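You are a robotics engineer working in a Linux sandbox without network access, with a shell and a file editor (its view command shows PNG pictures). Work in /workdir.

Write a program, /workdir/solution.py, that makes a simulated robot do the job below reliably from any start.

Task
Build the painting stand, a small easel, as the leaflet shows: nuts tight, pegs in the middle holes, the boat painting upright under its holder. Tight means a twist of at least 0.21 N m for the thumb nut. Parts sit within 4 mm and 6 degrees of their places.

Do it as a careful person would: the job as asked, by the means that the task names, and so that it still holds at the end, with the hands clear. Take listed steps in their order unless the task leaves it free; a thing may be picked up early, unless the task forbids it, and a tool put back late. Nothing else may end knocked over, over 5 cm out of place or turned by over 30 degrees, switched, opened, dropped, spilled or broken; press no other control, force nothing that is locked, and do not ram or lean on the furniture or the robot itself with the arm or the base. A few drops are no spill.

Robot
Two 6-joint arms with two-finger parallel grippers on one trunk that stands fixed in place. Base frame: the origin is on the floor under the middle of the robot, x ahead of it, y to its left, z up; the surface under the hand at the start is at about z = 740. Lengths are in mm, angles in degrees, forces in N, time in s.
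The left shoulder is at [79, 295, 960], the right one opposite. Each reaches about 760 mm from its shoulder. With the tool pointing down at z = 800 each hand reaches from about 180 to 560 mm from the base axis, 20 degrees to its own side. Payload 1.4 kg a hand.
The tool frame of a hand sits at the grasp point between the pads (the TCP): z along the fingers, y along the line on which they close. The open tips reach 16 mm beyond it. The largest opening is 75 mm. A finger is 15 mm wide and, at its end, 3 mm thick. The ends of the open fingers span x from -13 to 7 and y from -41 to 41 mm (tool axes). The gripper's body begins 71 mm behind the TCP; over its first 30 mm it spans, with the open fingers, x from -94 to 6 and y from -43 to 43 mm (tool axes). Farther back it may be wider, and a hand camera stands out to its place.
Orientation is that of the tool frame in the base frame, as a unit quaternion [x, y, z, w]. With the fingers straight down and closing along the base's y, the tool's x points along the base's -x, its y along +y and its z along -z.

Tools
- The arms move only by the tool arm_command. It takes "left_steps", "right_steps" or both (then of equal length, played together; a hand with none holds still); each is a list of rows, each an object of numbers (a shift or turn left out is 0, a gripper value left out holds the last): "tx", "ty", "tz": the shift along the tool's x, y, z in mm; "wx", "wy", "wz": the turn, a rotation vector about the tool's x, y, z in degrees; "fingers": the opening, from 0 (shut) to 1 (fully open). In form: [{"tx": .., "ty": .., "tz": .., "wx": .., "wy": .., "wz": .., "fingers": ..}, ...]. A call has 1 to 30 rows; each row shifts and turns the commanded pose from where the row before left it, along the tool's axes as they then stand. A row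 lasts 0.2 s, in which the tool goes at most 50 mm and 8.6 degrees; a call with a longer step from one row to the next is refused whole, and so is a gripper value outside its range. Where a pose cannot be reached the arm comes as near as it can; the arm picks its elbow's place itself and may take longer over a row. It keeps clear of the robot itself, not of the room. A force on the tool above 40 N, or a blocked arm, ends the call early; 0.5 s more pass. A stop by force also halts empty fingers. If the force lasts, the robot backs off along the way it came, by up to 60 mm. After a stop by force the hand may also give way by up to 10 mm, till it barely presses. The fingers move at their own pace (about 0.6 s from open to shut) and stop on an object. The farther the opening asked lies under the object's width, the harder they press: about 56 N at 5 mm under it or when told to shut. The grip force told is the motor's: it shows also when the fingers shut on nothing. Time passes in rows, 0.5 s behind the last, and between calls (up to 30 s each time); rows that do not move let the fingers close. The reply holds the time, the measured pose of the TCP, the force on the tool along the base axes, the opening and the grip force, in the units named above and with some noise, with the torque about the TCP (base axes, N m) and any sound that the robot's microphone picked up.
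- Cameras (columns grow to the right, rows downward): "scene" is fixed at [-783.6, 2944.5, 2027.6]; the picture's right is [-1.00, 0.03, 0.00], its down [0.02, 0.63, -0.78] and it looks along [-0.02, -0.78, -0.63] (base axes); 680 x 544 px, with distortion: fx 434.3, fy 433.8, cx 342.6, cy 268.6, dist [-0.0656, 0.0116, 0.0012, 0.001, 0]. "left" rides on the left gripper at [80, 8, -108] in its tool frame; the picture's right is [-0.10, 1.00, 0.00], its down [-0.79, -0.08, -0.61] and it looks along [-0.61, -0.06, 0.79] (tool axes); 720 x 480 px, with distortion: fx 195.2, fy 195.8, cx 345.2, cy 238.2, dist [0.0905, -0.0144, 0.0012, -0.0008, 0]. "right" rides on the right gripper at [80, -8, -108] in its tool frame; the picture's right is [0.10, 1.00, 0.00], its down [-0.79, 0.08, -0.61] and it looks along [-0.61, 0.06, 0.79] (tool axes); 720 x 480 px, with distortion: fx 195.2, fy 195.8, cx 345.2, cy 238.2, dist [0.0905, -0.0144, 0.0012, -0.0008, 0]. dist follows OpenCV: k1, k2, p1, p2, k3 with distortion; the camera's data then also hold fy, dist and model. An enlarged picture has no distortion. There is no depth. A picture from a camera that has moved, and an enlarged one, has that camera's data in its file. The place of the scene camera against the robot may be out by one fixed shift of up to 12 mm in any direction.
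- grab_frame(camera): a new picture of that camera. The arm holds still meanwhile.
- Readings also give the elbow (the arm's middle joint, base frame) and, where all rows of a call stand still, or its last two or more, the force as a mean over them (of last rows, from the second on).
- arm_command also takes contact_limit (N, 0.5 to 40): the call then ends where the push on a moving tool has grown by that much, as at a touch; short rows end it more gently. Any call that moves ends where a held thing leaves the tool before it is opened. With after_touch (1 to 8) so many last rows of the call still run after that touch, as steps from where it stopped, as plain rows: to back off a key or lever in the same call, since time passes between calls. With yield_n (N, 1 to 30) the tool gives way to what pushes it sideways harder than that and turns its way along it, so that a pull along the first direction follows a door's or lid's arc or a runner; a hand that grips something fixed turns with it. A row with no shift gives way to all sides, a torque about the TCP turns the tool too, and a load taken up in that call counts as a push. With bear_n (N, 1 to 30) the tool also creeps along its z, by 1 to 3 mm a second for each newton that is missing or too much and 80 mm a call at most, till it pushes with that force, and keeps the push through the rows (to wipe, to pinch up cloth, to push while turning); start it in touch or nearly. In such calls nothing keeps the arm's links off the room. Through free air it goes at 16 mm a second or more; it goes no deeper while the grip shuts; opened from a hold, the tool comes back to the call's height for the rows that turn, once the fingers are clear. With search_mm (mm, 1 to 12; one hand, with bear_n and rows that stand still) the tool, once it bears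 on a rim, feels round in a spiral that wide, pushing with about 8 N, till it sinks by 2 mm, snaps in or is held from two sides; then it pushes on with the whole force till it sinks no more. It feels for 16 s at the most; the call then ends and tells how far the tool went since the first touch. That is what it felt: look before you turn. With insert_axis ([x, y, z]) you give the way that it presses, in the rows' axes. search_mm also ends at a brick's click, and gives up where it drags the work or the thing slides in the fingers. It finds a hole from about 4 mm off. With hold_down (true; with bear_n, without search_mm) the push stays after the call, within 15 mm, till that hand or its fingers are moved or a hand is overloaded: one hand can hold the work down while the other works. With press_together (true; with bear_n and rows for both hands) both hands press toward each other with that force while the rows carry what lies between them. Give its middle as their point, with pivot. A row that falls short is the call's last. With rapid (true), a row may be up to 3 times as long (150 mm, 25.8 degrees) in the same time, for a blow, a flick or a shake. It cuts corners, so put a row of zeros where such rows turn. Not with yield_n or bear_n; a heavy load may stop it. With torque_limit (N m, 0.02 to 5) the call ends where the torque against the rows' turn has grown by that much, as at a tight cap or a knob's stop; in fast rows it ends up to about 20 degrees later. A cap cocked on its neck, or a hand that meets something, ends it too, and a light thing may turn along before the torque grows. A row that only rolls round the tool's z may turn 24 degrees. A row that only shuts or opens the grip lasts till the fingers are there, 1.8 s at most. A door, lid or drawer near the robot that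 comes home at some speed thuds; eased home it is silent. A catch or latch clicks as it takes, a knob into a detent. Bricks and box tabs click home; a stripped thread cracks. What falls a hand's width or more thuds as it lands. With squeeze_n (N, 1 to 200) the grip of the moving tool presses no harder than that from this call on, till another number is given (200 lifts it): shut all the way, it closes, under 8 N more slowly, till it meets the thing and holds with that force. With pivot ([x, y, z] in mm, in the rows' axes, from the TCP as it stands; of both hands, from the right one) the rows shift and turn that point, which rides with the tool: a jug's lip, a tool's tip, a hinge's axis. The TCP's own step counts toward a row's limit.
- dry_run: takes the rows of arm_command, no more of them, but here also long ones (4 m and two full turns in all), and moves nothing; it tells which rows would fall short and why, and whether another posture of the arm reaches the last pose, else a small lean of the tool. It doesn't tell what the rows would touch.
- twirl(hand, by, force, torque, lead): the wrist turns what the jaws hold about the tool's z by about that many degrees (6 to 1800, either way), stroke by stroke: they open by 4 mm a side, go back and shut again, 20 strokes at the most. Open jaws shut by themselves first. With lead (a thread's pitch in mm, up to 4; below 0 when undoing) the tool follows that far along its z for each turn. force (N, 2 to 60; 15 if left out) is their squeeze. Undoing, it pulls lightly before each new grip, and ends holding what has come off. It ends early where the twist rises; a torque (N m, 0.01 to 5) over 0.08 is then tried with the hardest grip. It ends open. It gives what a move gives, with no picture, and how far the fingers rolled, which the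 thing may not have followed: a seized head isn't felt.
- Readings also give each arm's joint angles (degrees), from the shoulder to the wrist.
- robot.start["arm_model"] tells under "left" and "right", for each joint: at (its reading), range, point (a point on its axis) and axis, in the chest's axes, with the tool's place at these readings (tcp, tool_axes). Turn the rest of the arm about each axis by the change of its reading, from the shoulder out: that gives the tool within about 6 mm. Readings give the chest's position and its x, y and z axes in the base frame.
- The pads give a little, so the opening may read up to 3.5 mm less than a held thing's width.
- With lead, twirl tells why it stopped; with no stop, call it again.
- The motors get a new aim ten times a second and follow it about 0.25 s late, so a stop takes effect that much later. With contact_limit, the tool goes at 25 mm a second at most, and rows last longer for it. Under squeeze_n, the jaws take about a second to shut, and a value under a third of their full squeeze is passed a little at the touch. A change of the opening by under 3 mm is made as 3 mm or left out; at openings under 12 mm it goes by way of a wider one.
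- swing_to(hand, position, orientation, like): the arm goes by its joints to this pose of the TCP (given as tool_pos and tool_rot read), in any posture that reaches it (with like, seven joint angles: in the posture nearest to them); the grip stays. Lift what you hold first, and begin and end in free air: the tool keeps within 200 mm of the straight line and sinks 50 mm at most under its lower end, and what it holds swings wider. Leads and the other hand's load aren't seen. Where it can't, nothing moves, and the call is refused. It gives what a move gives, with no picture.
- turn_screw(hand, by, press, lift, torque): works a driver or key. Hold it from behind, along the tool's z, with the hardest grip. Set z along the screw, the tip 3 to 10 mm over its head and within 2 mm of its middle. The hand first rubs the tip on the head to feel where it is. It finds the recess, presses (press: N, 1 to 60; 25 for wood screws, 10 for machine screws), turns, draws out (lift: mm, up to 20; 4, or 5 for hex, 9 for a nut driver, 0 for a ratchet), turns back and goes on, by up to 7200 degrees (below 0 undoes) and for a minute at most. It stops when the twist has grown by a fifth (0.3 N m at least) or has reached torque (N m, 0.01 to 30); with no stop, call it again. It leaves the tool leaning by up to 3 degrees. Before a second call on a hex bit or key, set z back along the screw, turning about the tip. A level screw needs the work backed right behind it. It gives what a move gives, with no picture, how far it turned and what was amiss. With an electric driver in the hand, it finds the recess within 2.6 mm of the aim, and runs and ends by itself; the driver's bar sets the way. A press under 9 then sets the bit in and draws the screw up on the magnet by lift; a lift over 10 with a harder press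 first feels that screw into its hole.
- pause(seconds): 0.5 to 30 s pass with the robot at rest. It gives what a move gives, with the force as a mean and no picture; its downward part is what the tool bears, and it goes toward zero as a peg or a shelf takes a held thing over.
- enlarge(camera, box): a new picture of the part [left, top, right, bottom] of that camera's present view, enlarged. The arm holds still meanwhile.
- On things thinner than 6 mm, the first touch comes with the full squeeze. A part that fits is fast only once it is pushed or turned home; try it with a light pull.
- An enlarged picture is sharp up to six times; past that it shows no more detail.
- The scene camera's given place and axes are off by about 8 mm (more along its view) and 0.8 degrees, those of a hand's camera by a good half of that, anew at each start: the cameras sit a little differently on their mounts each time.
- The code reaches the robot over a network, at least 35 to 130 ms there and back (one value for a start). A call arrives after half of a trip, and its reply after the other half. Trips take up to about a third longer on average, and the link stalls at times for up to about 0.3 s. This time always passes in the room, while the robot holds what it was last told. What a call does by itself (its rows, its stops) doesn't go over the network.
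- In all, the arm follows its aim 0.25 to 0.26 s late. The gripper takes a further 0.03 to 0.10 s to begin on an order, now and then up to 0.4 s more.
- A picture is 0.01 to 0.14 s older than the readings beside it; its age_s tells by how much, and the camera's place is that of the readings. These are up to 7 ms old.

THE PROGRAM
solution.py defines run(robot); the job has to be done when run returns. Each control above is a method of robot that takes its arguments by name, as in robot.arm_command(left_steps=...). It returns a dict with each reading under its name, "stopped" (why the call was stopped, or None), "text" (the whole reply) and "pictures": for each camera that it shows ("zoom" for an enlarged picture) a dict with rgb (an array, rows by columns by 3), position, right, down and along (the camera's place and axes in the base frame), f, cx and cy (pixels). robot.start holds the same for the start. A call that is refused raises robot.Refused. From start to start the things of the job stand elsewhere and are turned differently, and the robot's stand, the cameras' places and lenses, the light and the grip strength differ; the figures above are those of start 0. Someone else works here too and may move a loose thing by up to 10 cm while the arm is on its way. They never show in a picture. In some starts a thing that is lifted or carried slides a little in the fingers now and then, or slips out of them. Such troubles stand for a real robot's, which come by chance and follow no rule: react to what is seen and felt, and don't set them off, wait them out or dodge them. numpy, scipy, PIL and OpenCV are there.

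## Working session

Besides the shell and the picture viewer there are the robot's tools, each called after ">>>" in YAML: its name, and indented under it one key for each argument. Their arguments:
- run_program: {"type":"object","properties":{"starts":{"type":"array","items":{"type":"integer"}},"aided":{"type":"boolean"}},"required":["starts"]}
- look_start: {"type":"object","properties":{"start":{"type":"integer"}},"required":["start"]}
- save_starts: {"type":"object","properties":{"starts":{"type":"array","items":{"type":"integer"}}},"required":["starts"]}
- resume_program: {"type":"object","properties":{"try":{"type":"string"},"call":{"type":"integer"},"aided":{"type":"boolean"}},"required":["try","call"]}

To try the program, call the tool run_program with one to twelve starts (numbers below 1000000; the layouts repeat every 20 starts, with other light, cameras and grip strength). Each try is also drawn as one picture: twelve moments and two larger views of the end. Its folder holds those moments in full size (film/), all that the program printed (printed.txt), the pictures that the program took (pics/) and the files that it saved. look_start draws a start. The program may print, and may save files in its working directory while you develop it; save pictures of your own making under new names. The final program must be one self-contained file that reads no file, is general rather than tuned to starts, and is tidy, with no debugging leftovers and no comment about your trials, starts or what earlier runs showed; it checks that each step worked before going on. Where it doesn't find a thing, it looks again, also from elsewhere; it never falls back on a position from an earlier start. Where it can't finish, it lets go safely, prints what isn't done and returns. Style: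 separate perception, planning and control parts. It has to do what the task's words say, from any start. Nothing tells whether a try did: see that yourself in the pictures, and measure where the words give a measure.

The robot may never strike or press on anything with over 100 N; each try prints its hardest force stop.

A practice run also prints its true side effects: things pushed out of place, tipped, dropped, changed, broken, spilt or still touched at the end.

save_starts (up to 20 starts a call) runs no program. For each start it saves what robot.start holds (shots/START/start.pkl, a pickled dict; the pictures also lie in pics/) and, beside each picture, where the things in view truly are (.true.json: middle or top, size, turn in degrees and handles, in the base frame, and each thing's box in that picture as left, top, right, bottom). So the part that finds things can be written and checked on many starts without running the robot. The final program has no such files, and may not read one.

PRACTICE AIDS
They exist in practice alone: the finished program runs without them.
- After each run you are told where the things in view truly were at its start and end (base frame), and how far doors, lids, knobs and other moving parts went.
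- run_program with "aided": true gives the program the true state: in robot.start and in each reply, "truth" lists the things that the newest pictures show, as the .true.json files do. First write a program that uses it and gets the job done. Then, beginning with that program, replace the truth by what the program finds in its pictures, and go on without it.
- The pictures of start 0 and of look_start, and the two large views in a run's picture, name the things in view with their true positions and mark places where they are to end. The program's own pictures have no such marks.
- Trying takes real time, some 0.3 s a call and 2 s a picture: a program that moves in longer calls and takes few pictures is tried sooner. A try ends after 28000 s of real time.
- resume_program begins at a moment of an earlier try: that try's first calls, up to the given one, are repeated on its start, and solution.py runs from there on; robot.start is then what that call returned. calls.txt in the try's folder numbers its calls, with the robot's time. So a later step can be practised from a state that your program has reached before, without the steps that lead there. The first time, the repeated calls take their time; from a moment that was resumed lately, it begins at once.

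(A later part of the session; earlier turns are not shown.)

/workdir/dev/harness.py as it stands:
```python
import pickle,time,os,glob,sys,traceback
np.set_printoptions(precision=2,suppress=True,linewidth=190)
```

View /workdir/v/a.png

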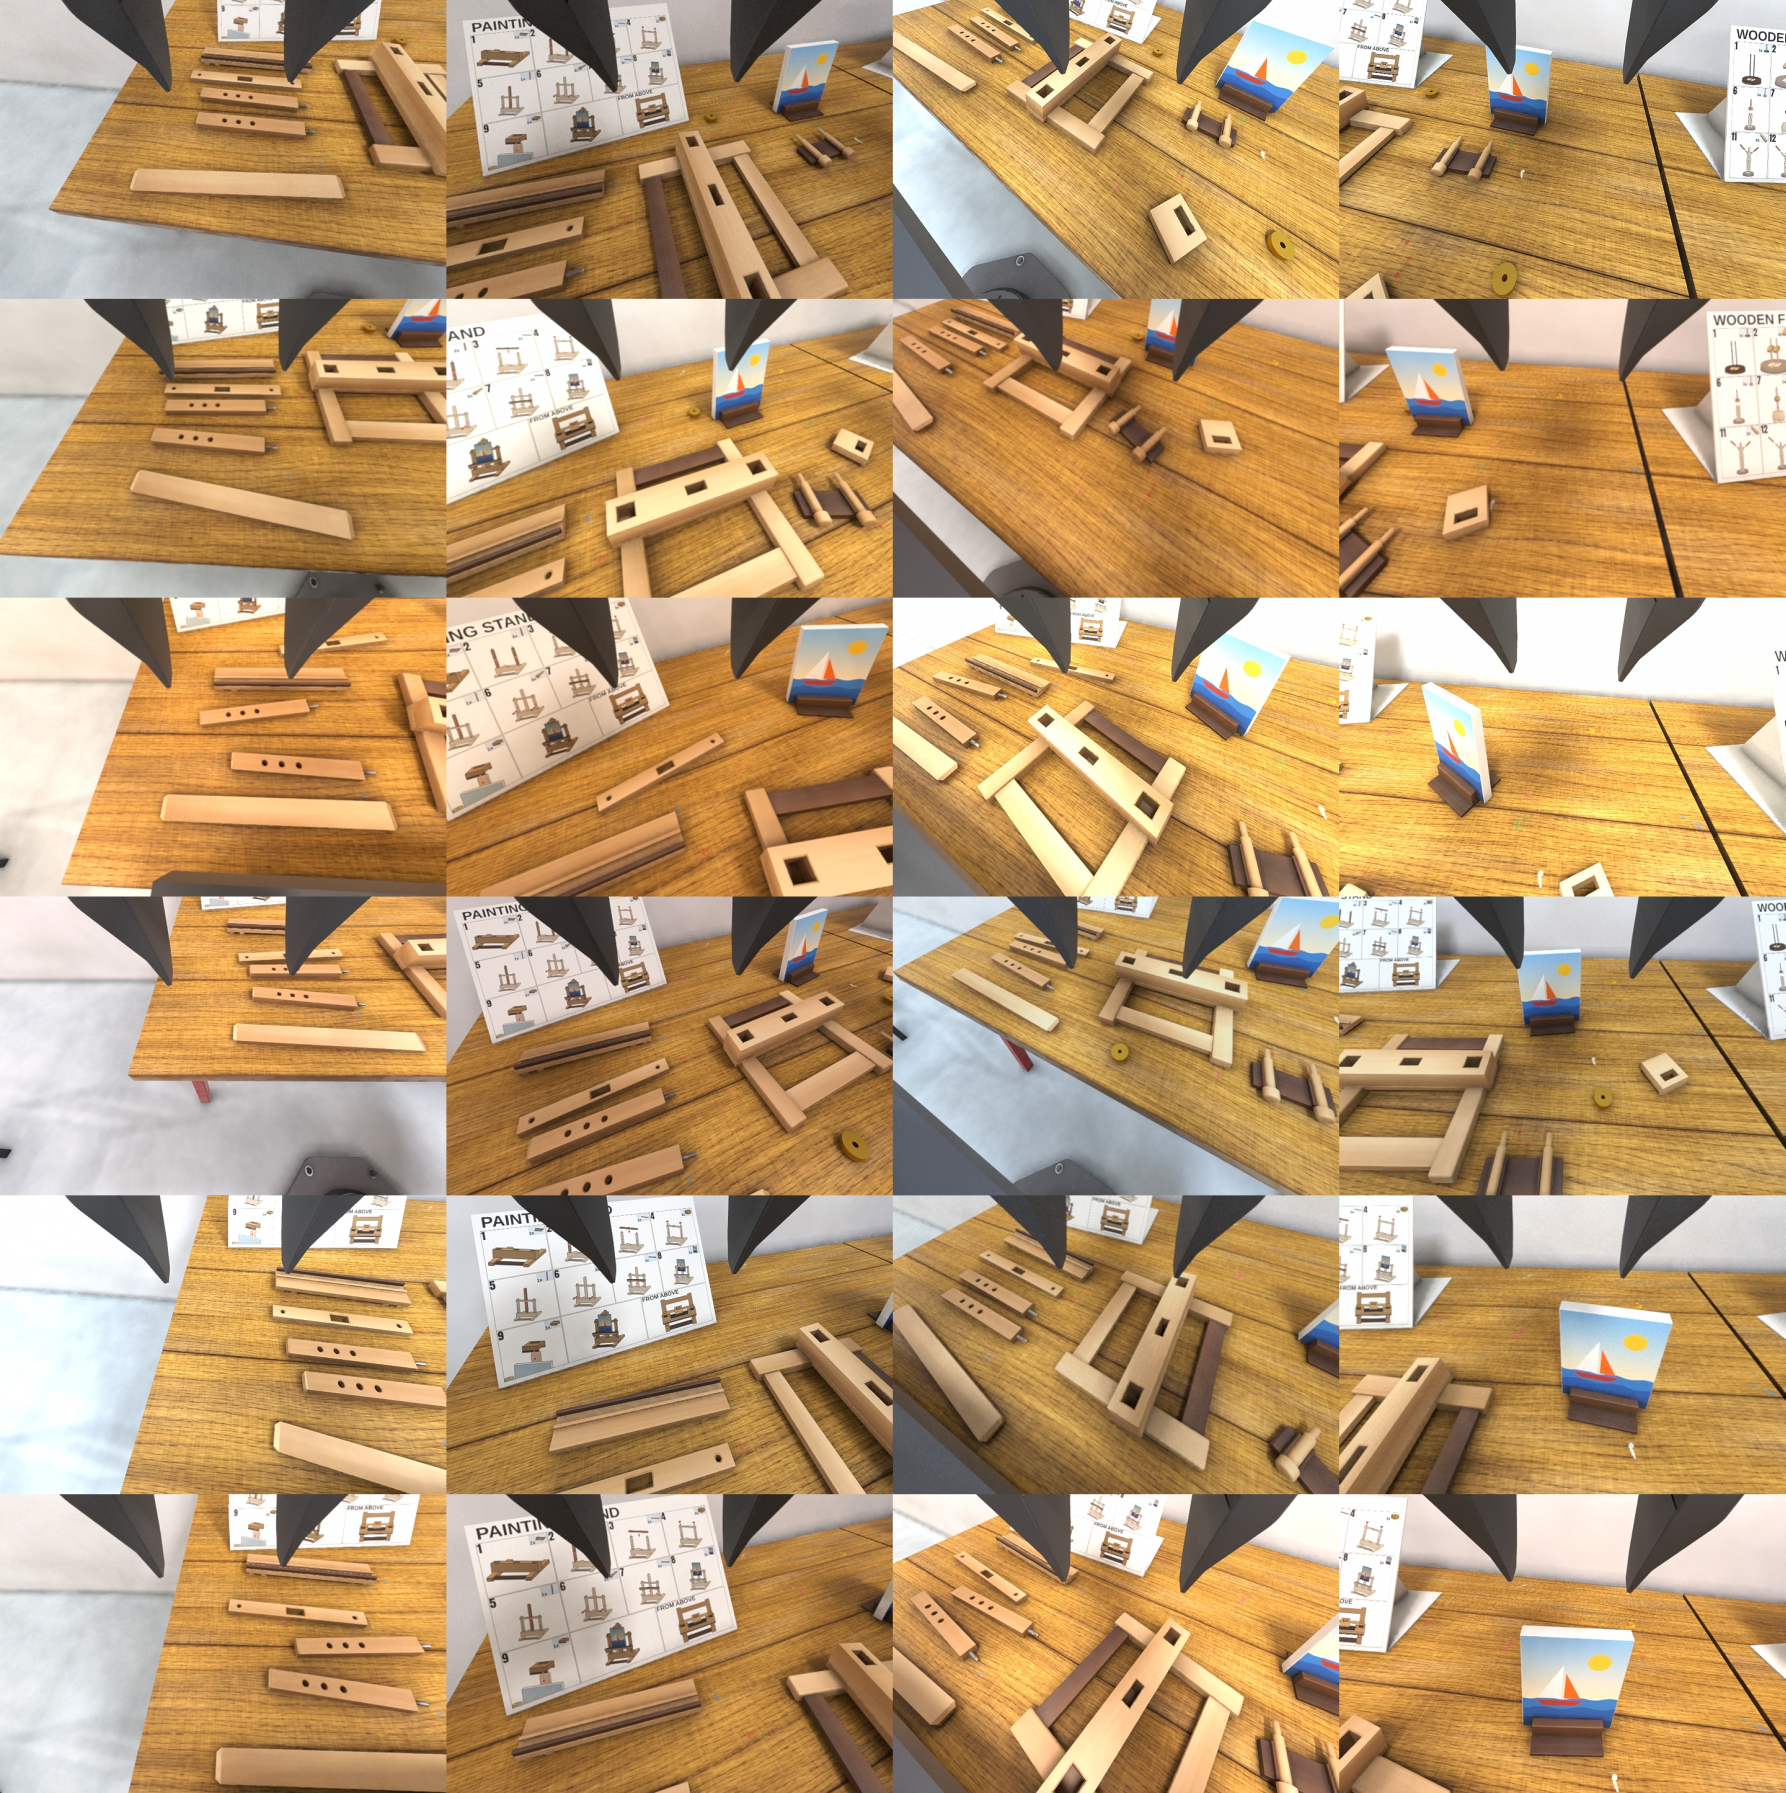

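```bash
cd /workdir && ls -la . src dev && wc -l src/* && cat build.sh && cat src/10_geometry.py src/20_kit.py
```

```text
.:
total 128
drwxr-xr-x  9 agent agent  4096 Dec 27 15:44 .
drwxr-xr-x 22 root  root   4096 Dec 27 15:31 ..
-rwxr-xr-x  1 agent agent   204 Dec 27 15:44 build.sh
drwxr-xr-x  2 agent agent  4096 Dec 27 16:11 dev
-rw-r--r--  1 agent agent 38265 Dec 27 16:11 lib.py
-rw-r--r--  1 agent agent   521 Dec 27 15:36 mont.py
drwxr-xr-x  2 agent agent  4096 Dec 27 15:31 pics
drwxr-xr-x 24 agent agent  4096 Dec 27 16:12 runs
drwxr-xr-x 22 agent agent  4096 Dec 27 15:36 shots
-rw-r--r--  1 agent agent 39337 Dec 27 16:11 solution.py
drwxr-xr-x  2 agent agent  4096 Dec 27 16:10 src
drwxr-xr-x  3 agent agent  4096 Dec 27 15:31 start0
-rw-r--r--  1 agent agent   547 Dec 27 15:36 tl.py
drwxr-xr-x  2 agent agent  4096 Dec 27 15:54 v

dev:
total 104
drwxr-xr-x 2 agent agent 4096 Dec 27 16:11 .
drwxr-xr-x 9 agent agent 4096 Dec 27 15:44 ..
-rw-r--r-- 1 agent agent 1087 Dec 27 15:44 bp.py
-rw-r--r-- 1 agent agent 2084 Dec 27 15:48 cal1.py
-rw-r--r-- 1 agent agent 2007 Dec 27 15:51 cal2.py
-rw-r--r-- 1 agent agent 1155 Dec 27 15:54 cal3.py
-rw-r--r-- 1 agent agent 2029 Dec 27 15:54 cal4.py
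-rw-r--r-- 1 agent agent  272 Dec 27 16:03 f1.py
-rw-r--r-- 1 agent agent  102 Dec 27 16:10 harness.py
-rw-r--r-- 1 agent agent 1938 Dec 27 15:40 k.py
-rw-r--r-- 1 agent agent  958 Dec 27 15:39 kin0.py
-rw-r--r-- 1 agent agent  324 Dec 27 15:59 m1.py
-rw-r--r-- 1 agent agent 2770 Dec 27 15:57 m2.py
-rw-r--r-- 1 agent agent 1901 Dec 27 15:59 m3.py
-rw-r--r-- 1 agent agent  941 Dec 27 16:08 m4.py
-rw-r--r-- 1 agent agent  987 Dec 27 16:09 m5.py
-rw-r--r-- 1 agent agent 4306 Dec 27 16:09 meas_base.py
-rw-r--r-- 1 agent agent 1357 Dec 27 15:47 meas_base2.py
-rw-r--r-- 1 agent agent  643 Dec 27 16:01 reach1.py
-rw-r--r-- 1 agent agent 2516 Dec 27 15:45 t1.py
-rw-r--r-- 1 agent agent 3522 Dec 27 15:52 t2.py
-rw-r--r-- 1 agent agent 1720 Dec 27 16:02 t3.py
-rw-r--r-- 1 agent agent 2174 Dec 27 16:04 t4.py
-rw-r--r-- 1 agent agent  970 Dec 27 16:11 t5.py
-rw-r--r-- 1 agent agent 3129 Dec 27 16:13 util.py

src:
total 60
drwxr-xr-x 2 agent agent 4096 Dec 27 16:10 .
drwxr-xr-x 9 agent agent 4096 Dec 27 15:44 ..
-rw-r--r-- 1 agent agent 6600 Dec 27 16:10 10_geometry.py
-rw-r--r-- 1 agent agent 2622 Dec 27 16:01 20_kit.py
-rw-r--r-- 1 agent agent 4910 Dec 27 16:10 30_arm.py
-rw-r--r-- 1 agent agent 7346 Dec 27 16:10 40_view.py
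-rw-r--r-- 1 agent agent 4847 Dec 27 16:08 42_fit.py
-rw-r--r-- 1 agent agent 7262 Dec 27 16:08 44_estimate.py
-rw-r--r-- 1 agent agent 4678 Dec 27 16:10 70_hand.py
  177 src/10_geometry.py
   44 src/20_kit.py
   85 src/30_arm.py
  132 src/40_view.py
   94 src/42_fit.py
  145 src/44_estimate.py
  108 src/70_hand.py
  785 total
#!/bin/bash
cd /workdir
cat src/*.py > lib.py
if [ -n "$1" ]; then cat lib.py dev/harness.py $1 > solution.py; else cp lib.py solution.py; fi
python3 -c "import ast;ast.parse(open('solution.py').read())"
import functools
import itertools
import math

import cv2
import numpy as np
from scipy import ndimage
from scipy.optimize import least_squares
from scipy.spatial import ConvexHull
from scipy.spatial.transform import Rotation

# =============================================================================
# Geometry: poses are 4 x 4 matrices, lengths are in mm and angles in degrees
# =============================================================================

X, Y, Z = np.eye(3)


def unit(v):
    return np.asarray(v, float) / np.linalg.norm(v)


def cross_matrix(v):
    return np.array([[0, -v[2], v[1]], [v[2], 0, -v[0]], [-v[1], v[0], 0]])


def shift(x=0.0, y=0.0, z=0.0):
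    """A shift; arrays give a stack of poses, here and in what follows."""
    T = np.zeros(np.broadcast(x, y, z).shape + (4, 4)) + np.eye(4)
    T[..., 0, 3], T[..., 1, 3], T[..., 2, 3] = x, y, z
    return T


def turn(axis, degrees):
    K = np.zeros((4, 4))
    K[:3, :3] = cross_matrix(unit(axis))
    angle = np.radians(degrees)[..., None, None]
    return np.eye(4) + np.sin(angle) * K + (1 - np.cos(angle)) * (K @ K)


def frame(x, z, origin=(0, 0, 0)):
    """The pose with this z axis and an x axis as near to x as can be."""
    T = shift(*origin)
    T[:3, 2] = unit(z)
    T[:3, 1] = unit(np.cross(z, x))
    T[:3, 0] = np.cross(T[:3, 1], T[:3, 2])
    return T


def inv(T):
    return np.linalg.inv(T)


def apply(T, points):
    points = np.asarray(points, float)
    origin = T[..., None, :3, 3] if T.ndim > 2 and points.ndim > 1 else T[..., :3, 3]
    return points @ np.swapaxes(T[..., :3, :3], -1, -2) + origin


def about(T, motion):
    """A motion that is given in the axes of the frame T, told in those of its parent."""
    return T @ motion @ inv(T)


def from_step(step):
    """The pose of six numbers: a shift and a rotation vector."""
    T = shift(*step[:3])
    T[:3, :3] = cv2.Rodrigues(np.radians(np.asarray(step[3:], float)))[0]
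    return T


def to_step(T):
    return np.r_[T[:3, 3], Rotation.from_matrix(T[:3, :3]).as_rotvec(degrees=True)]


def gap(A, B):
    """How far two poses are apart: (mm, degrees)."""
    step = to_step(inv(A) @ B)
    return np.linalg.norm(step[:3]), np.linalg.norm(step[3:])


def blend(A, B, share):
    return A @ from_step(to_step(inv(A) @ B) * share)


def heading(v):
    return math.degrees(math.atan2(v[1], v[0]))


def wrap(angle, period=360):
    return (angle + period / 2) % period - period / 2


class Solid:
    """A convex body of one colour, given by its corners."""

    def __init__(self, corners, tone="wood"):
        self.corners = np.asarray(corners, float)
        self.tone = tone
        planes = []
        for plane in ConvexHull(self.corners).equations:
            if not any(np.abs(plane - other).max() < 1e-4 for other in planes):
                planes.append(plane)
        self.planes = np.array(planes)
        on = np.abs(self.corners @ self.planes[:, :3].T + self.planes[:, 3]) < 1e-3
        self.edges = []
        for i, j in itertools.combinations(range(len(planes)), 2):
            ends = self.corners[on[:, i] & on[:, j]]
            if len(ends) == 2:
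                self.edges.append([ends[0], ends[1], planes[i][:3], planes[j][:3]])


def box(xs, ys, zs, tone="wood", at=np.eye(4)):
    return Solid(apply(at, list(itertools.product(xs, ys, zs))), tone)


def ring(radius, sides=16):
    angles = np.arange(sides) * 2 * np.pi / sides
    return np.c_[np.cos(angles), np.sin(angles), np.zeros(sides)] * radius


def rod(radius, zs, tone="wood", sides=16):
    return Solid(np.vstack([ring(radius, sides) + z * Z for z in zs]), tone)


def oblong(width, depth):
    return np.array([[-1, -1, 0], [1, -1, 0], [1, 1, 0], [-1, 1, 0]]) * [width / 2, depth / 2, 0]


class Shape:
    """A part: solids, and openings given as (outline, pose of the face with z outward)."""

    def __init__(self, solids, openings=()):
        self.solids, self.openings = solids, list(openings)
        edges = [edge for solid in solids for edge in solid.edges]
        self.first_opening = len(edges)
        for outline, face in openings:
            loop = apply(face, outline)
            edges += [[a, b, face[:3, 2], face[:3, 2]] for a, b in zip(loop, np.roll(loop, -1, 0))]
        self.edges = np.array(edges)
        self.planes = np.vstack([solid.planes for solid in solids])
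        self.first_planes = np.cumsum([0] + [len(solid.planes) for solid in solids[:-1]])
        self.corners = np.vstack([solid.corners for solid in solids])
        self.size = np.ptp(self.corners, axis=0)
        self.middle = self.corners.min(0) + self.size / 2
        along = np.vstack([np.linspace(a, b, int(np.linalg.norm(b - a) / 12) + 2) for a, b, _, _ in edges])
        self.skin = along[np.unique(np.round(along / 6), axis=0, return_index=True)[1]]

    def distance(self, points, reach=100.0):
        """About how far these points lie outside (negative: inside); rough beyond reach."""
        distance = np.linalg.norm(np.maximum(np.abs(points - self.middle) - self.size / 2, 0), axis=-1)
        near = distance < reach
        beyond = points[near] @ self.planes[:, :3].T + self.planes[:, 3]
        beyond = np.maximum.reduceat(beyond, self.first_planes, axis=1).min(1)
        distance[near] = np.where(distance[near] > 0, np.maximum(beyond, distance[near]), beyond)
        return distance

    def cast(self, eye, rays):
        """Where rays from the eye first meet the shape: (share of the ray, solid, normal)."""
        slope = rays @ self.planes[:, :3].T
        slope[np.abs(slope) < 1e-9] = 1e-9
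        cross = -(self.planes[:, :3] @ eye + self.planes[:, 3]) / slope
        entries = np.where(slope < 0, cross, -np.inf)
        enter = np.maximum.reduceat(entries, self.first_planes, axis=1)
        leave = np.minimum.reduceat(np.where(slope > 0, cross, np.inf), self.first_planes, axis=1)
        enter[(enter > leave) | (enter < 0)] = np.inf
        share = enter.min(1)
        face = (entries == share[:, None]).argmax(1)
        return share, enter.argmin(1), self.planes[face, :3]

    def joined(self, other, pose):
        """This shape with another one fitted to it; openings that are filled drop out."""
        solids = self.solids + [Solid(apply(pose, solid.corners), solid.tone) for solid in other.solids]
        openings = self.openings + [(outline, pose @ face) for outline, face in other.openings]
        whole = Shape(solids)
        return Shape(solids, [(outline, face) for outline, face in openings
                              if whole.distance(apply(face, [(0, 0, 2)]))[0] > 0])


# =============================================================================
# The kit. A part's x is the easel's width, its -y the front and its z is up.
# =============================================================================

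TABLE = 740.0
BEAM = shift(0, -9.3, 65.4) @ turn(X, -8)        # the top of the base's beam; the easel's own axes
FRONT = turn(X, 90)                              # a face that looks to the front
SPAN, SOCKET_DEPTH = 100.0, 30.0


def stick(width, depth, levels):
    """A bar along z; levels are (z, how much narrower it is there on each side)."""
    return Solid(np.vstack([oblong(width - 2 * less, depth - 2 * less) + z * Z for z, less in levels]))


def both(solid):
    return [solid, Solid(solid.corners * (-1, 1, 1), solid.tone)]


BASE = Shape(
    [*both(box((85, 115), (-110, 110), (3, 19.7))),
     box((-85, 85), (-102.9, -75.2), (6, 16.8), "dark"), box((-85, 85), (70.2, 100.5), (5.1, 16.4)),
     box((-125, 125), (-20.2, 20.2), (-51.5, 0), at=BEAM)],
    [(oblong(24, 18), BEAM @ shift(-SPAN, -0.5)), (oblong(24, 18), BEAM @ shift(SPAN, -0.5)),
     (oblong(30, 12), BEAM @ shift(0, -0.5))])
UPRIGHT = Shape([stick(24, 18, [(0, 1.5), (2.5, 0), (190, 0)]), rod(2.5, (190, 211), "steel", 8)],
                [(ring(4.1, 12), shift(0, -9, z) @ FRONT) for z in (50, 75, 100)])
RAIL = Shape([box((-118, 118), (-12, 12), (0, 14))],
             [(ring(3.2, 12), shift(x, 0, 14)) for x in (-SPAN, SPAN)] + [(oblong(30.5, 13.6), shift(z=14))])
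NUT = Shape([rod(14, (4, 14), "brass", 20), rod(8, (0, 4), "brass", 12)], [(ring(3, 12), shift(z=14))])
MAST = Shape([stick(30, 12, [(0, 3), (6, 0), (304, 0), (310, 3)])])
PEG = Shape([rod(10, (0, 11.6)), rod(6.1, (11.6, 58)), rod(4.1, (58, 75), sides=12)])
LEDGE = Shape([box((-125, 125), (-22, 22), (8, 20)), box((-125, 125), (-22, -17), (20, 29), "dark"),
               box((-125, 125), (-5.8, -1), (20, 23.7)),
               *both(box((81.7, 92.8), (-21, 14.7), (0, 8))), *both(box((107.5, 119), (-21, 14.7), (0, 8)))])
PAINTING = Shape([box((-65, 65), (-8, 8), (0, 180), "canvas")])
HOLDER = Shape([box((-28, 28), (-26, 26), (7, 22.6)), box((-28, 28), (-26, -21), (0, 7), "dark"),
                box((-28, 28), (21, 26), (0, 7))], [(oblong(31, 12.6), shift(0, 11, 22.6))])
PEG_REST = Shape([box((-50, 50), (-18, 18), (0, 11.5), "dark"),
                  *(rib for x in (21.4, 36.6) for rib in both(box((x, x + 3), (-18, 18), (11.5, 17.8), "dark")))])
PAINTING_REST = Shape([box((-50, 50), (-40, 40), (0, 5.5), "dark"),
                       *(box((-50, 50), (9.5 * s, 20.5 * s), (5.5, 30), "dark") for s in (-1, 1))])
```

```bash
cd /workdir && cat src/00*.py 2>/dev/null; cat src/30_arm.py src/40_view.py src/42_fit.py
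```

```text
# =============================================================================
# The robot's build
# =============================================================================

SIDE = {"left": 1, "right": -1}
LIMITS = np.array([[-148, -88, 26, -88, 2, -118], [173, 118, 175, 88, 178, 118]], float)
UPPER_ARM, FOREARM, WRIST, HAND = 264.0, (245.0, 60.0), 74.0, (44.0, 166.3)
WIDEST = 75.0
PAD = np.array([-1.0, 0.0, 8.0])                 # the middle of the pads, in the tool frame
DOWN = turn(Y, 180)
TRUNK = Shape([box((-300, 162), (-440, 440), (790, 859), "robot"), box((-80, 60), (-60, 60), (859, 1800), "robot"),
               *(box((15, 108), (y - 45, y + 45), (859, 1000), "robot") for y in (-300, 300))])

# Balls (x, y, z, radius) that cover the upper arm, forearm, wrist, palm, gripper and one finger.
LINK_BALLS = [np.array(balls, float) for balls in (
    [(0, 0, 150, 48), (0, 0, 210, 48), (0, 0, 264, 54)],
    [(x, 0, 60, 44) for x in (35, 90, 140, 190)] + [(245, 0, 60, 50)],
    [(0, 0, -35, 40), (50, 0, -25, 40), (62, 0, -74, 42)],
    [(0, 0, 0, 40)],
    [(x, y, -82, 22) for x in (-78, -55, -33, -10) for y in (-27, 0, 27)]
    + [(-44, 0, -110, 35), (-44, 0, -138, 35), (10, 0, -124, 22), (45, 0, -124, 24), (86, 0, -121, 30)])]
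FINGER_BALLS = np.array([
    (5.5, 1.2, 14.5, 1.5), (1, 1.2, 14.5, 1.5), (-4, 1.2, 14.5, 1.5), (5, 2, 7, 2), (-3, 2, 7, 2), (-10, 2, 7, 2),
    (4, 2.5, -2, 3), (-7, 2.5, -2, 3), (-17, 2.5, -2, 3), (3, 4, -12, 4), (-11, 4, -12, 4), (-25, 4, -13, 4),
    (0, 7, -25, 7), (-20, 7, -25, 7), (-40, 7, -27, 7), (-4, 11, -41, 11), (-30, 11, -41, 11), (-57, 11, -43, 11),
    (-7, 15, -57, 15), (-32, 15, -57, 15), (-57, 15, -57, 15), (-83, 15, -58, 14)])


def tool_pose(position, yaw=0.0, pitch=0.0, roll=0.0):
    """A hand that points down, raised by pitch toward the heading yaw, and rolled."""
    return shift(*position) @ turn(Z, yaw) @ turn(Y, -np.asarray(pitch)) @ DOWN @ turn(Z, roll)


def links(side, q):
    """The frames of shoulder, elbow, wrist, palm and TCP at these six joint angles."""
    q = np.moveaxis(q, -1, 0)
    shoulder = shift(60, 300 * side, 960) @ turn(Z, -side * q[0]) @ shift(20) @ turn(Y, q[1])
    elbow = shoulder @ shift(z=UPPER_ARM) @ turn(Y, q[2] - 90)
    wrist = elbow @ shift(FOREARM[0], 0, FOREARM[1]) @ turn(Y, q[3] - 90)
    palm = wrist @ shift(z=-WRIST) @ turn(X, side * (q[4] - 90))
    return shoulder, elbow, wrist, palm, palm @ turn(Z, side * q[5]) @ (shift(-HAND[0], 0, -HAND[1]) @ DOWN)


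def joints(side, tool):
    """The joint angles, elbow up, that give this pose of the TCP; beyond reach the elbow is straight."""
    palm = apply(tool, (-HAND[0], 0, -HAND[1])) - (60, 300 * side, 960)
    yaw = np.arctan2(palm[..., 1], palm[..., 0])
    turned = turn(Z, -np.degrees(yaw)) @ tool
    pitch = np.arctan2(turned[..., 0, 2], -turned[..., 2, 2])
    sway = np.arcsin(np.clip(turned[..., 1, 2], -1, 1))
    far = np.hypot(palm[..., 0], palm[..., 1]) - 20 - WRIST * np.sin(pitch)
    high = palm[..., 2] + WRIST * np.cos(pitch)
    a, b = UPPER_ARM, math.hypot(*FOREARM)
    c = np.clip(np.hypot(far, high), 30, a + b - 1e-6)
    lift = np.arctan2(far, high) - np.arccos((a * a + c * c - b * b) / (2 * a * c))
    bend = np.pi - np.arccos((a * a + b * b - c * c) / (2 * a * b)) + math.atan2(FOREARM[1], FOREARM[0])
    roll = np.arctan2(turned[..., 1, 0], turned[..., 1, 1])
    return np.degrees(np.stack([-side * yaw, lift, bend, np.pi - pitch - lift - bend,
                                np.pi / 2 + side * sway, -side * roll], -1))


def leeway(q):
    """Degrees between a posture and the nearest joint limit or the stretched elbow."""
    return np.minimum(q - LIMITS[0], LIMITS[1] - q).min(-1)


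def balls(frames, opening, load=np.zeros((0, 3))):
    """Centres and radii of balls that cover an arm and the points of its load (tool frame)."""
    finger = FINGER_BALLS + (0, opening / 2, 0, 0)
    sets = [*LINK_BALLS, np.vstack([finger, finger * (1, -1, 1, 1), np.c_[load, np.zeros(len(load))]])]
    return (np.concatenate([apply(T, own[:, :3]) for T, own in zip([*frames, frames[-1]], sets)], -2),
            np.concatenate([own[:, 3] for own in sets]))


@functools.lru_cache(maxsize=None)
def gripper(opening):
    """The shapes of the two fingers and of the gripper's body, in the tool frame."""
    sections = [(16, -5, 0, 2.1), (-9.5, -24.5, 0, 6), (-48, -75, 2.6, 21.2)]
    rims = [[(x, opening / 2 + y, z) for x in (back, 7) for y in (inner, outer)] for z, back, inner, outer in sections]
    fingers = [Solid(np.array(a + b) * (1, s, 1), "robot") for a, b in zip(rims, rims[1:]) for s in (-1, 1)]
    slides = [box((-95, 9), (s * opening / 2, s * (opening / 2 + 29)), (-66, -45), "robot") for s in (-1, 1)]
    return Shape(fingers), Shape([*slides, box((-94, 9), (-45, 45), (-88, -56), "robot"),
                                  box((-74, -14), (-30, 30), (-200, -88), "robot")])


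# =============================================================================
# Perception: pictures, and fitting the parts' edges to them
# =============================================================================

# How each material shows: log brightness, yellowness and warmth, against pale wood.
TONES = {"wood": (0, 0, 0), "dark": (-1.1, -0.15, -0.1), "brass": (0, 0.7, 0.7),
         "steel": (-0.4, 0, -0.45), "canvas": (0.1, 0, -0.7), "robot": (-1.3, 0, -0.55),
         "table": (-0.3, 0.28, 0.45), "room": (0, 0, -0.5)}
CONTRAST = np.array([0.22, 0.07, 0.16])


class View:
    """One picture with its lens; pose is the camera's (x right, y down, z along)."""

    def __init__(self, picture, pose):
        self.rgb, self.pose = picture["rgb"], pose
        self.f = np.array([picture["f"], picture.get("fy", picture["f"])], float)
        self.centre = np.array([picture["cx"], picture["cy"]], float)
        self.dist = np.array(picture.get("dist", np.zeros(5)), float)
        self.size = np.array(self.rgb.shape[1::-1])
        soft = cv2.GaussianBlur(self.rgb.astype(np.float32), (0, 0), 0.8)
        r, g, b = np.log(soft + 8).transpose(2, 0, 1)
        self.tones = np.dstack([(r + 2 * g + b) / 4, 2 * g - r - b, r - b])

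    def project(self, points):
        """Pixels of points given in the base frame; far outside for what the lens cannot see."""
        local = apply(inv(self.pose), points)
        depth = np.maximum(local[..., 2], 1e-3)
        x, y = local[..., 0] / depth, local[..., 1] / depth
        k1, k2, p1, p2, k3 = self.dist
        r2 = np.minimum(x * x + y * y, 4.0)
        gain = 1 + r2 * (k1 + r2 * (k2 + r2 * k3))
        u = x * gain + 2 * p1 * x * y + p2 * (r2 + 2 * x * x)
        v = y * gain + p1 * (r2 + 2 * y * y) + 2 * p2 * x * y
        return np.clip(np.stack([u, v], -1) * self.f + self.centre, -1e4, 1e4)

    def rays(self, pixels):
        lens = np.array([[self.f[0], 0, self.centre[0]], [0, self.f[1], self.centre[1]], [0, 0, 1]])
        flat = cv2.undistortPoints(np.reshape(pixels, (-1, 1, 2)).astype(float), lens, self.dist)[:, 0]
        return np.c_[flat, np.ones(len(flat))] @ self.pose[:3, :3].T

    def shows(self, pixels, border=3):
        return ((pixels > border) & (pixels < self.size - 1 - border)).all(-1)

    def sample(self, pixels):
        pixels = pixels.astype(np.float32)
        return cv2.remap(self.tones, pixels[..., 0], pixels[..., 1], cv2.INTER_LINEAR,
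                         borderMode=cv2.BORDER_REPLICATE)


def trace(bodies, eye, rays):
    """What rays meet first among (shape, pose) bodies: (share of the ray, tone, material)."""
    with np.errstate(divide="ignore", invalid="ignore"):
        ground = eye + rays * ((TABLE - eye[2]) / rays[:, 2])[:, None]
    on_table = (rays[:, 2] < 0) & (ground[:, 0] > 100) & (ground[:, 0] < 900)
    material = np.where(on_table, "table", "room").astype(object)
    nearest, shade = np.full(len(rays), np.inf), np.zeros(len(rays))
    for shape, pose in bodies:
        share, solid, normal = shape.cast(apply(inv(pose), eye), rays @ pose[:3, :3])
        hit = share < nearest
        nearest[hit] = share[hit]
        material[hit] = [shape.solids[i].tone for i in solid[hit]]
        shade[hit] = 0.5 * (normal[hit] @ pose[2, :3] - 1)
    tone = np.array([TONES[name] for name in material], float).reshape(-1, 3)
    return nearest, tone + np.outer(shade, [1, 0, -0.15]), material


class Outline:
    """Points on the edges of a part that a view should show, with the step of tone due there."""

    def __init__(self, view, shape, pose, others=(), spacing=7.0):
        self.view = view
        eye = view.pose[:3, 3]
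        a, b, n0, n1 = shape.edges.transpose(1, 0, 2)
        to_eye = apply(inv(pose), eye) - (a + b) / 2
        sees0, sees1 = (n0 * to_eye).sum(1) > 0, (n1 * to_eye).sum(1) > 0
        opening = np.arange(len(a)) >= shape.first_opening
        rounded = ((n0 * n1).sum(1) > 0.85) & ~opening
        shown = np.where(rounded, sees0 != sees1, sees0 | sees1)
        length = np.linalg.norm(view.project(apply(pose, a)) - view.project(apply(pose, b)), axis=1)
        counts = np.where(shown & (length > 1), np.clip(np.round(length / spacing), 1, 90), 0).astype(int)
        edge = np.repeat(np.arange(len(a)), counts)
        share = (np.arange(len(edge)) - np.repeat(np.cumsum(counts) - counts, counts) + 0.5) / counts[edge]
        local = a[edge] + (b - a)[edge] * share[:, None]
        points = apply(pose, local)
        pixels = view.project(points)
        along = view.project(apply(pose, local + (b - a)[edge] * 1e-3)) - pixels
        along /= np.linalg.norm(along, axis=1, keepdims=True) + 1e-12
        normal = np.c_[-along[:, 1], along[:, 0]]
        keep = np.flatnonzero(view.shows(pixels))
        step = np.zeros((0, 3))
        if len(keep):
            rays = np.vstack([points[keep] - eye, view.rays(pixels[keep] + 2 * normal[keep]),
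                              view.rays(pixels[keep] - 2 * normal[keep])])
            reach, tone, material = trace([(shape, pose), *others], eye, rays)
            reach, tone, material = reach.reshape(3, -1), tone.reshape(3, -1, 3), material.reshape(3, -1)
            step = tone[1] - tone[2]
            step[opening[edge[keep]]] = (0.9, 0, 0)
            free = (1 - reach[0]) * np.linalg.norm(rays[:len(keep)], axis=1) < 0.8
            free &= np.abs(step).sum(1) > 1e-3
            hidden = material == "robot"
            free &= hidden[1] != hidden[2] if shape.solids[0].tone == "robot" else ~hidden.any(0)
            keep, step = keep[free], step[free] / CONTRAST
        self.local, self.pixels, self.normal, self.along = local[keep], pixels[keep], normal[keep], along[keep]
        self.step, self.edge = step, edge[keep]

    def evidence(self, reach):
        """How much like the due edge the picture is at whole pixels to either side of each point."""
        offsets = np.arange(-reach - 3, reach + 4)
        line = self.pixels[:, None] + offsets[:, None] * self.normal[:, None]
        profile = sum(self.view.sample(line + k * self.along[:, None]) for k in (-2.5, -0.8, 0.8, 2.5))
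        profile /= 4 * CONTRAST
        near, wide = profile[:, 4:-2] - profile[:, 2:-4], profile[:, 6:] - profile[:, :-6]
        due = np.linalg.norm(self.step, axis=1)[:, None]
        size = np.linalg.norm(near, axis=2)
        agrees = (near * self.step[:, None]).sum(2) / (size * due + 1e-9)
        trust = np.clip(due / 2.5, 0, 0.9)
        lasting = np.clip((near * wide).sum(2) / (size * size + 1e-9), 0.2, 1.3)
        return size, size * lasting * (1 - trust + trust * np.clip(agrees + 0.2, 0, 1))

    def peaks(self, reach):
        """Likely edges beside each point: (offsets in pixels, weights from 0 to 1)."""
        size, worth = self.evidence(reach + 1)
        before, here, after = size[:, :-2], size[:, 1:-1], size[:, 2:]
        weight = np.where((here > before) & (here >= after), worth[:, 1:-1] ** 2, 0)
        offset = np.arange(-reach, reach + 1) + (after - before) / (2 * (2 * here - before - after) + 1e-9)
        best = np.argsort(-weight, axis=1)[:, :4]
        weight = np.take_along_axis(weight, best, 1)
        weight = weight / (weight + 1) * (weight / (weight[:, :1] + 1e-9)) ** 0.5
        return np.clip(np.take_along_axis(offset, best, 1), -reach - 1, reach + 1), weight


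class Fit:
    """A part's pose as a picture tells it. information is about steps of the pose in its own
    frame; found is the share of the due edge points that the picture shows."""

    def __init__(self, pose, information, found, count):
        self.pose, self.information, self.found, self.count = pose, information, found, count


def carry(T):
    """The matrix that tells a small step of a frame as a step of its parent frame."""
    R = T[:3, :3]
    return np.block([[R, math.radians(1) * cross_matrix(T[:3, 3]) @ R], [np.zeros((3, 3)), R]])


def doubt(mm, degrees, axes=np.eye(4)):
    """The covariance of a pose that is unsure by so much along and about the axes of a frame."""
    sigma = np.r_[np.broadcast_to(mm, 3), np.broadcast_to(degrees, 3)]
    return carry(axes) @ np.diag(sigma ** 2.0) @ carry(axes).T


def polish(view, shape, pose, expected, covariance, others, reaches):
    """Draw the part's edges onto the nearest fitting ones of the picture."""
    stiffness = np.linalg.inv(covariance)
    fit = Fit(pose, np.zeros((6, 6)), 0.0, 0)
    for reach in reaches:
        outline = Outline(view, shape, pose, others)
        if len(outline.pixels) < 8:
            break
        offsets, weights = outline.peaks(reach)
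        slopes = np.stack([((view.project(apply(pose @ from_step(nudge), outline.local)) - outline.pixels)
                            * outline.normal).sum(1) for nudge in np.eye(6) * 0.02], 1) / 0.02
        strayed = to_step(inv(expected) @ pose)
        share = 1 / (1 + np.bincount(outline.edge)[outline.edge] / 8)
        step = np.zeros(6)
        for width in np.geomspace(reach / 2, max(0.8, reach / 8), 8):
            misses = offsets - (slopes @ step)[:, None]
            belief = weights * np.exp(-0.5 * (misses / width) ** 2)
            support = belief.max(1)
            belief /= belief.sum(1, keepdims=True) + 0.15
            belief *= share[:, None] / width ** 2
            information = slopes.T * belief.sum(1) @ slopes
            step = np.linalg.solve(information + stiffness,
                                   slopes.T @ (belief * offsets).sum(1) - stiffness @ strayed)
        pose = pose @ from_step(step)
        due = np.clip(np.linalg.norm(outline.step, axis=1) / 2.5, 0.2, 1) * share ** 0.5
        fit = Fit(pose, information, float(support @ due / due.sum()), len(support))
    return fit


def slides(view, shape, pose, others, reach, count):
    """The poses, slid across the picture by up to reach pixels, whose outlines lie best on edges."""
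    outline = Outline(view, shape, pose, others, spacing=9.0)
    if len(outline.pixels) < 8:
        return []
    coarse = max(1.5, reach / 14)
    tones = cv2.resize(view.tones / CONTRAST.astype(np.float32), None, fx=1 / coarse, fy=1 / coarse,
                       interpolation=cv2.INTER_AREA)
    n = int(reach / coarse) + 1
    slopes = [np.pad(cv2.Sobel(tones, -1, dx, 1 - dx) / 4, ((n + 1,) * 2, (n + 1,) * 2, (0, 0))) for dx in (1, 0)]
    score = np.zeros((2 * n + 1, 2 * n + 1))
    for (u, v), normal, step in zip(((outline.pixels + 0.5) / coarse).astype(int) + 1, outline.normal, outline.step):
        patch = np.s_[v:v + 2 * n + 1, u:u + 2 * n + 1]
        due = np.linalg.norm(step)
        seen = (slopes[0][patch] * normal[0] + slopes[1][patch] * normal[1]) @ (step / due)
        score += np.tanh(np.maximum(seen, -0.3 * seen) / 1.5) * min(due / 2.5, 1)
    rows, cols = np.nonzero(score == ndimage.maximum_filter(score, 3))
    centre = apply(pose, outline.local.mean(0))
    pixel = view.project(centre)
    depth = (centre - view.pose[:3, 3]) @ view.pose[:3, 2]
    poses = []
    for k in np.argsort(-score[rows, cols])[:count]:
        here, there = view.rays([pixel, pixel + (np.array([cols[k], rows[k]]) - n) * coarse])
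        poses.append(shift(*(there - here) * depth) @ pose)
    return poses


def fit_part(view, shape, expected, covariance, others=()):
    """The best fit of a part near its expected pose; covariance tells how near."""
    spread = np.sqrt(np.linalg.eigvalsh((carry(shift(*-shape.middle)) @ covariance
                                         @ carry(shift(*-shape.middle)).T)[:3, :3])[-1])
    distance = np.linalg.norm(apply(expected, shape.middle) - view.pose[:3, 3])
    reach = float(np.clip(2.5 * spread * view.f[0] / distance, 4, 110))
    starts = [expected] + (slides(view, shape, expected, others, reach, 3) if reach > 6 else [])
    first = int(np.clip(reach / 2, 5, 16))
    stiffness = np.linalg.inv(covariance)

    def merit(fit):
        strayed = to_step(inv(expected) @ fit.pose)
        return fit.found - 0.003 * strayed @ stiffness @ strayed

    best = max((polish(view, shape, start, expected, covariance, others, (first, 5)) for start in starts), key=merit)
    return polish(view, shape, best.pose, expected, covariance, others, (4, 3))
```

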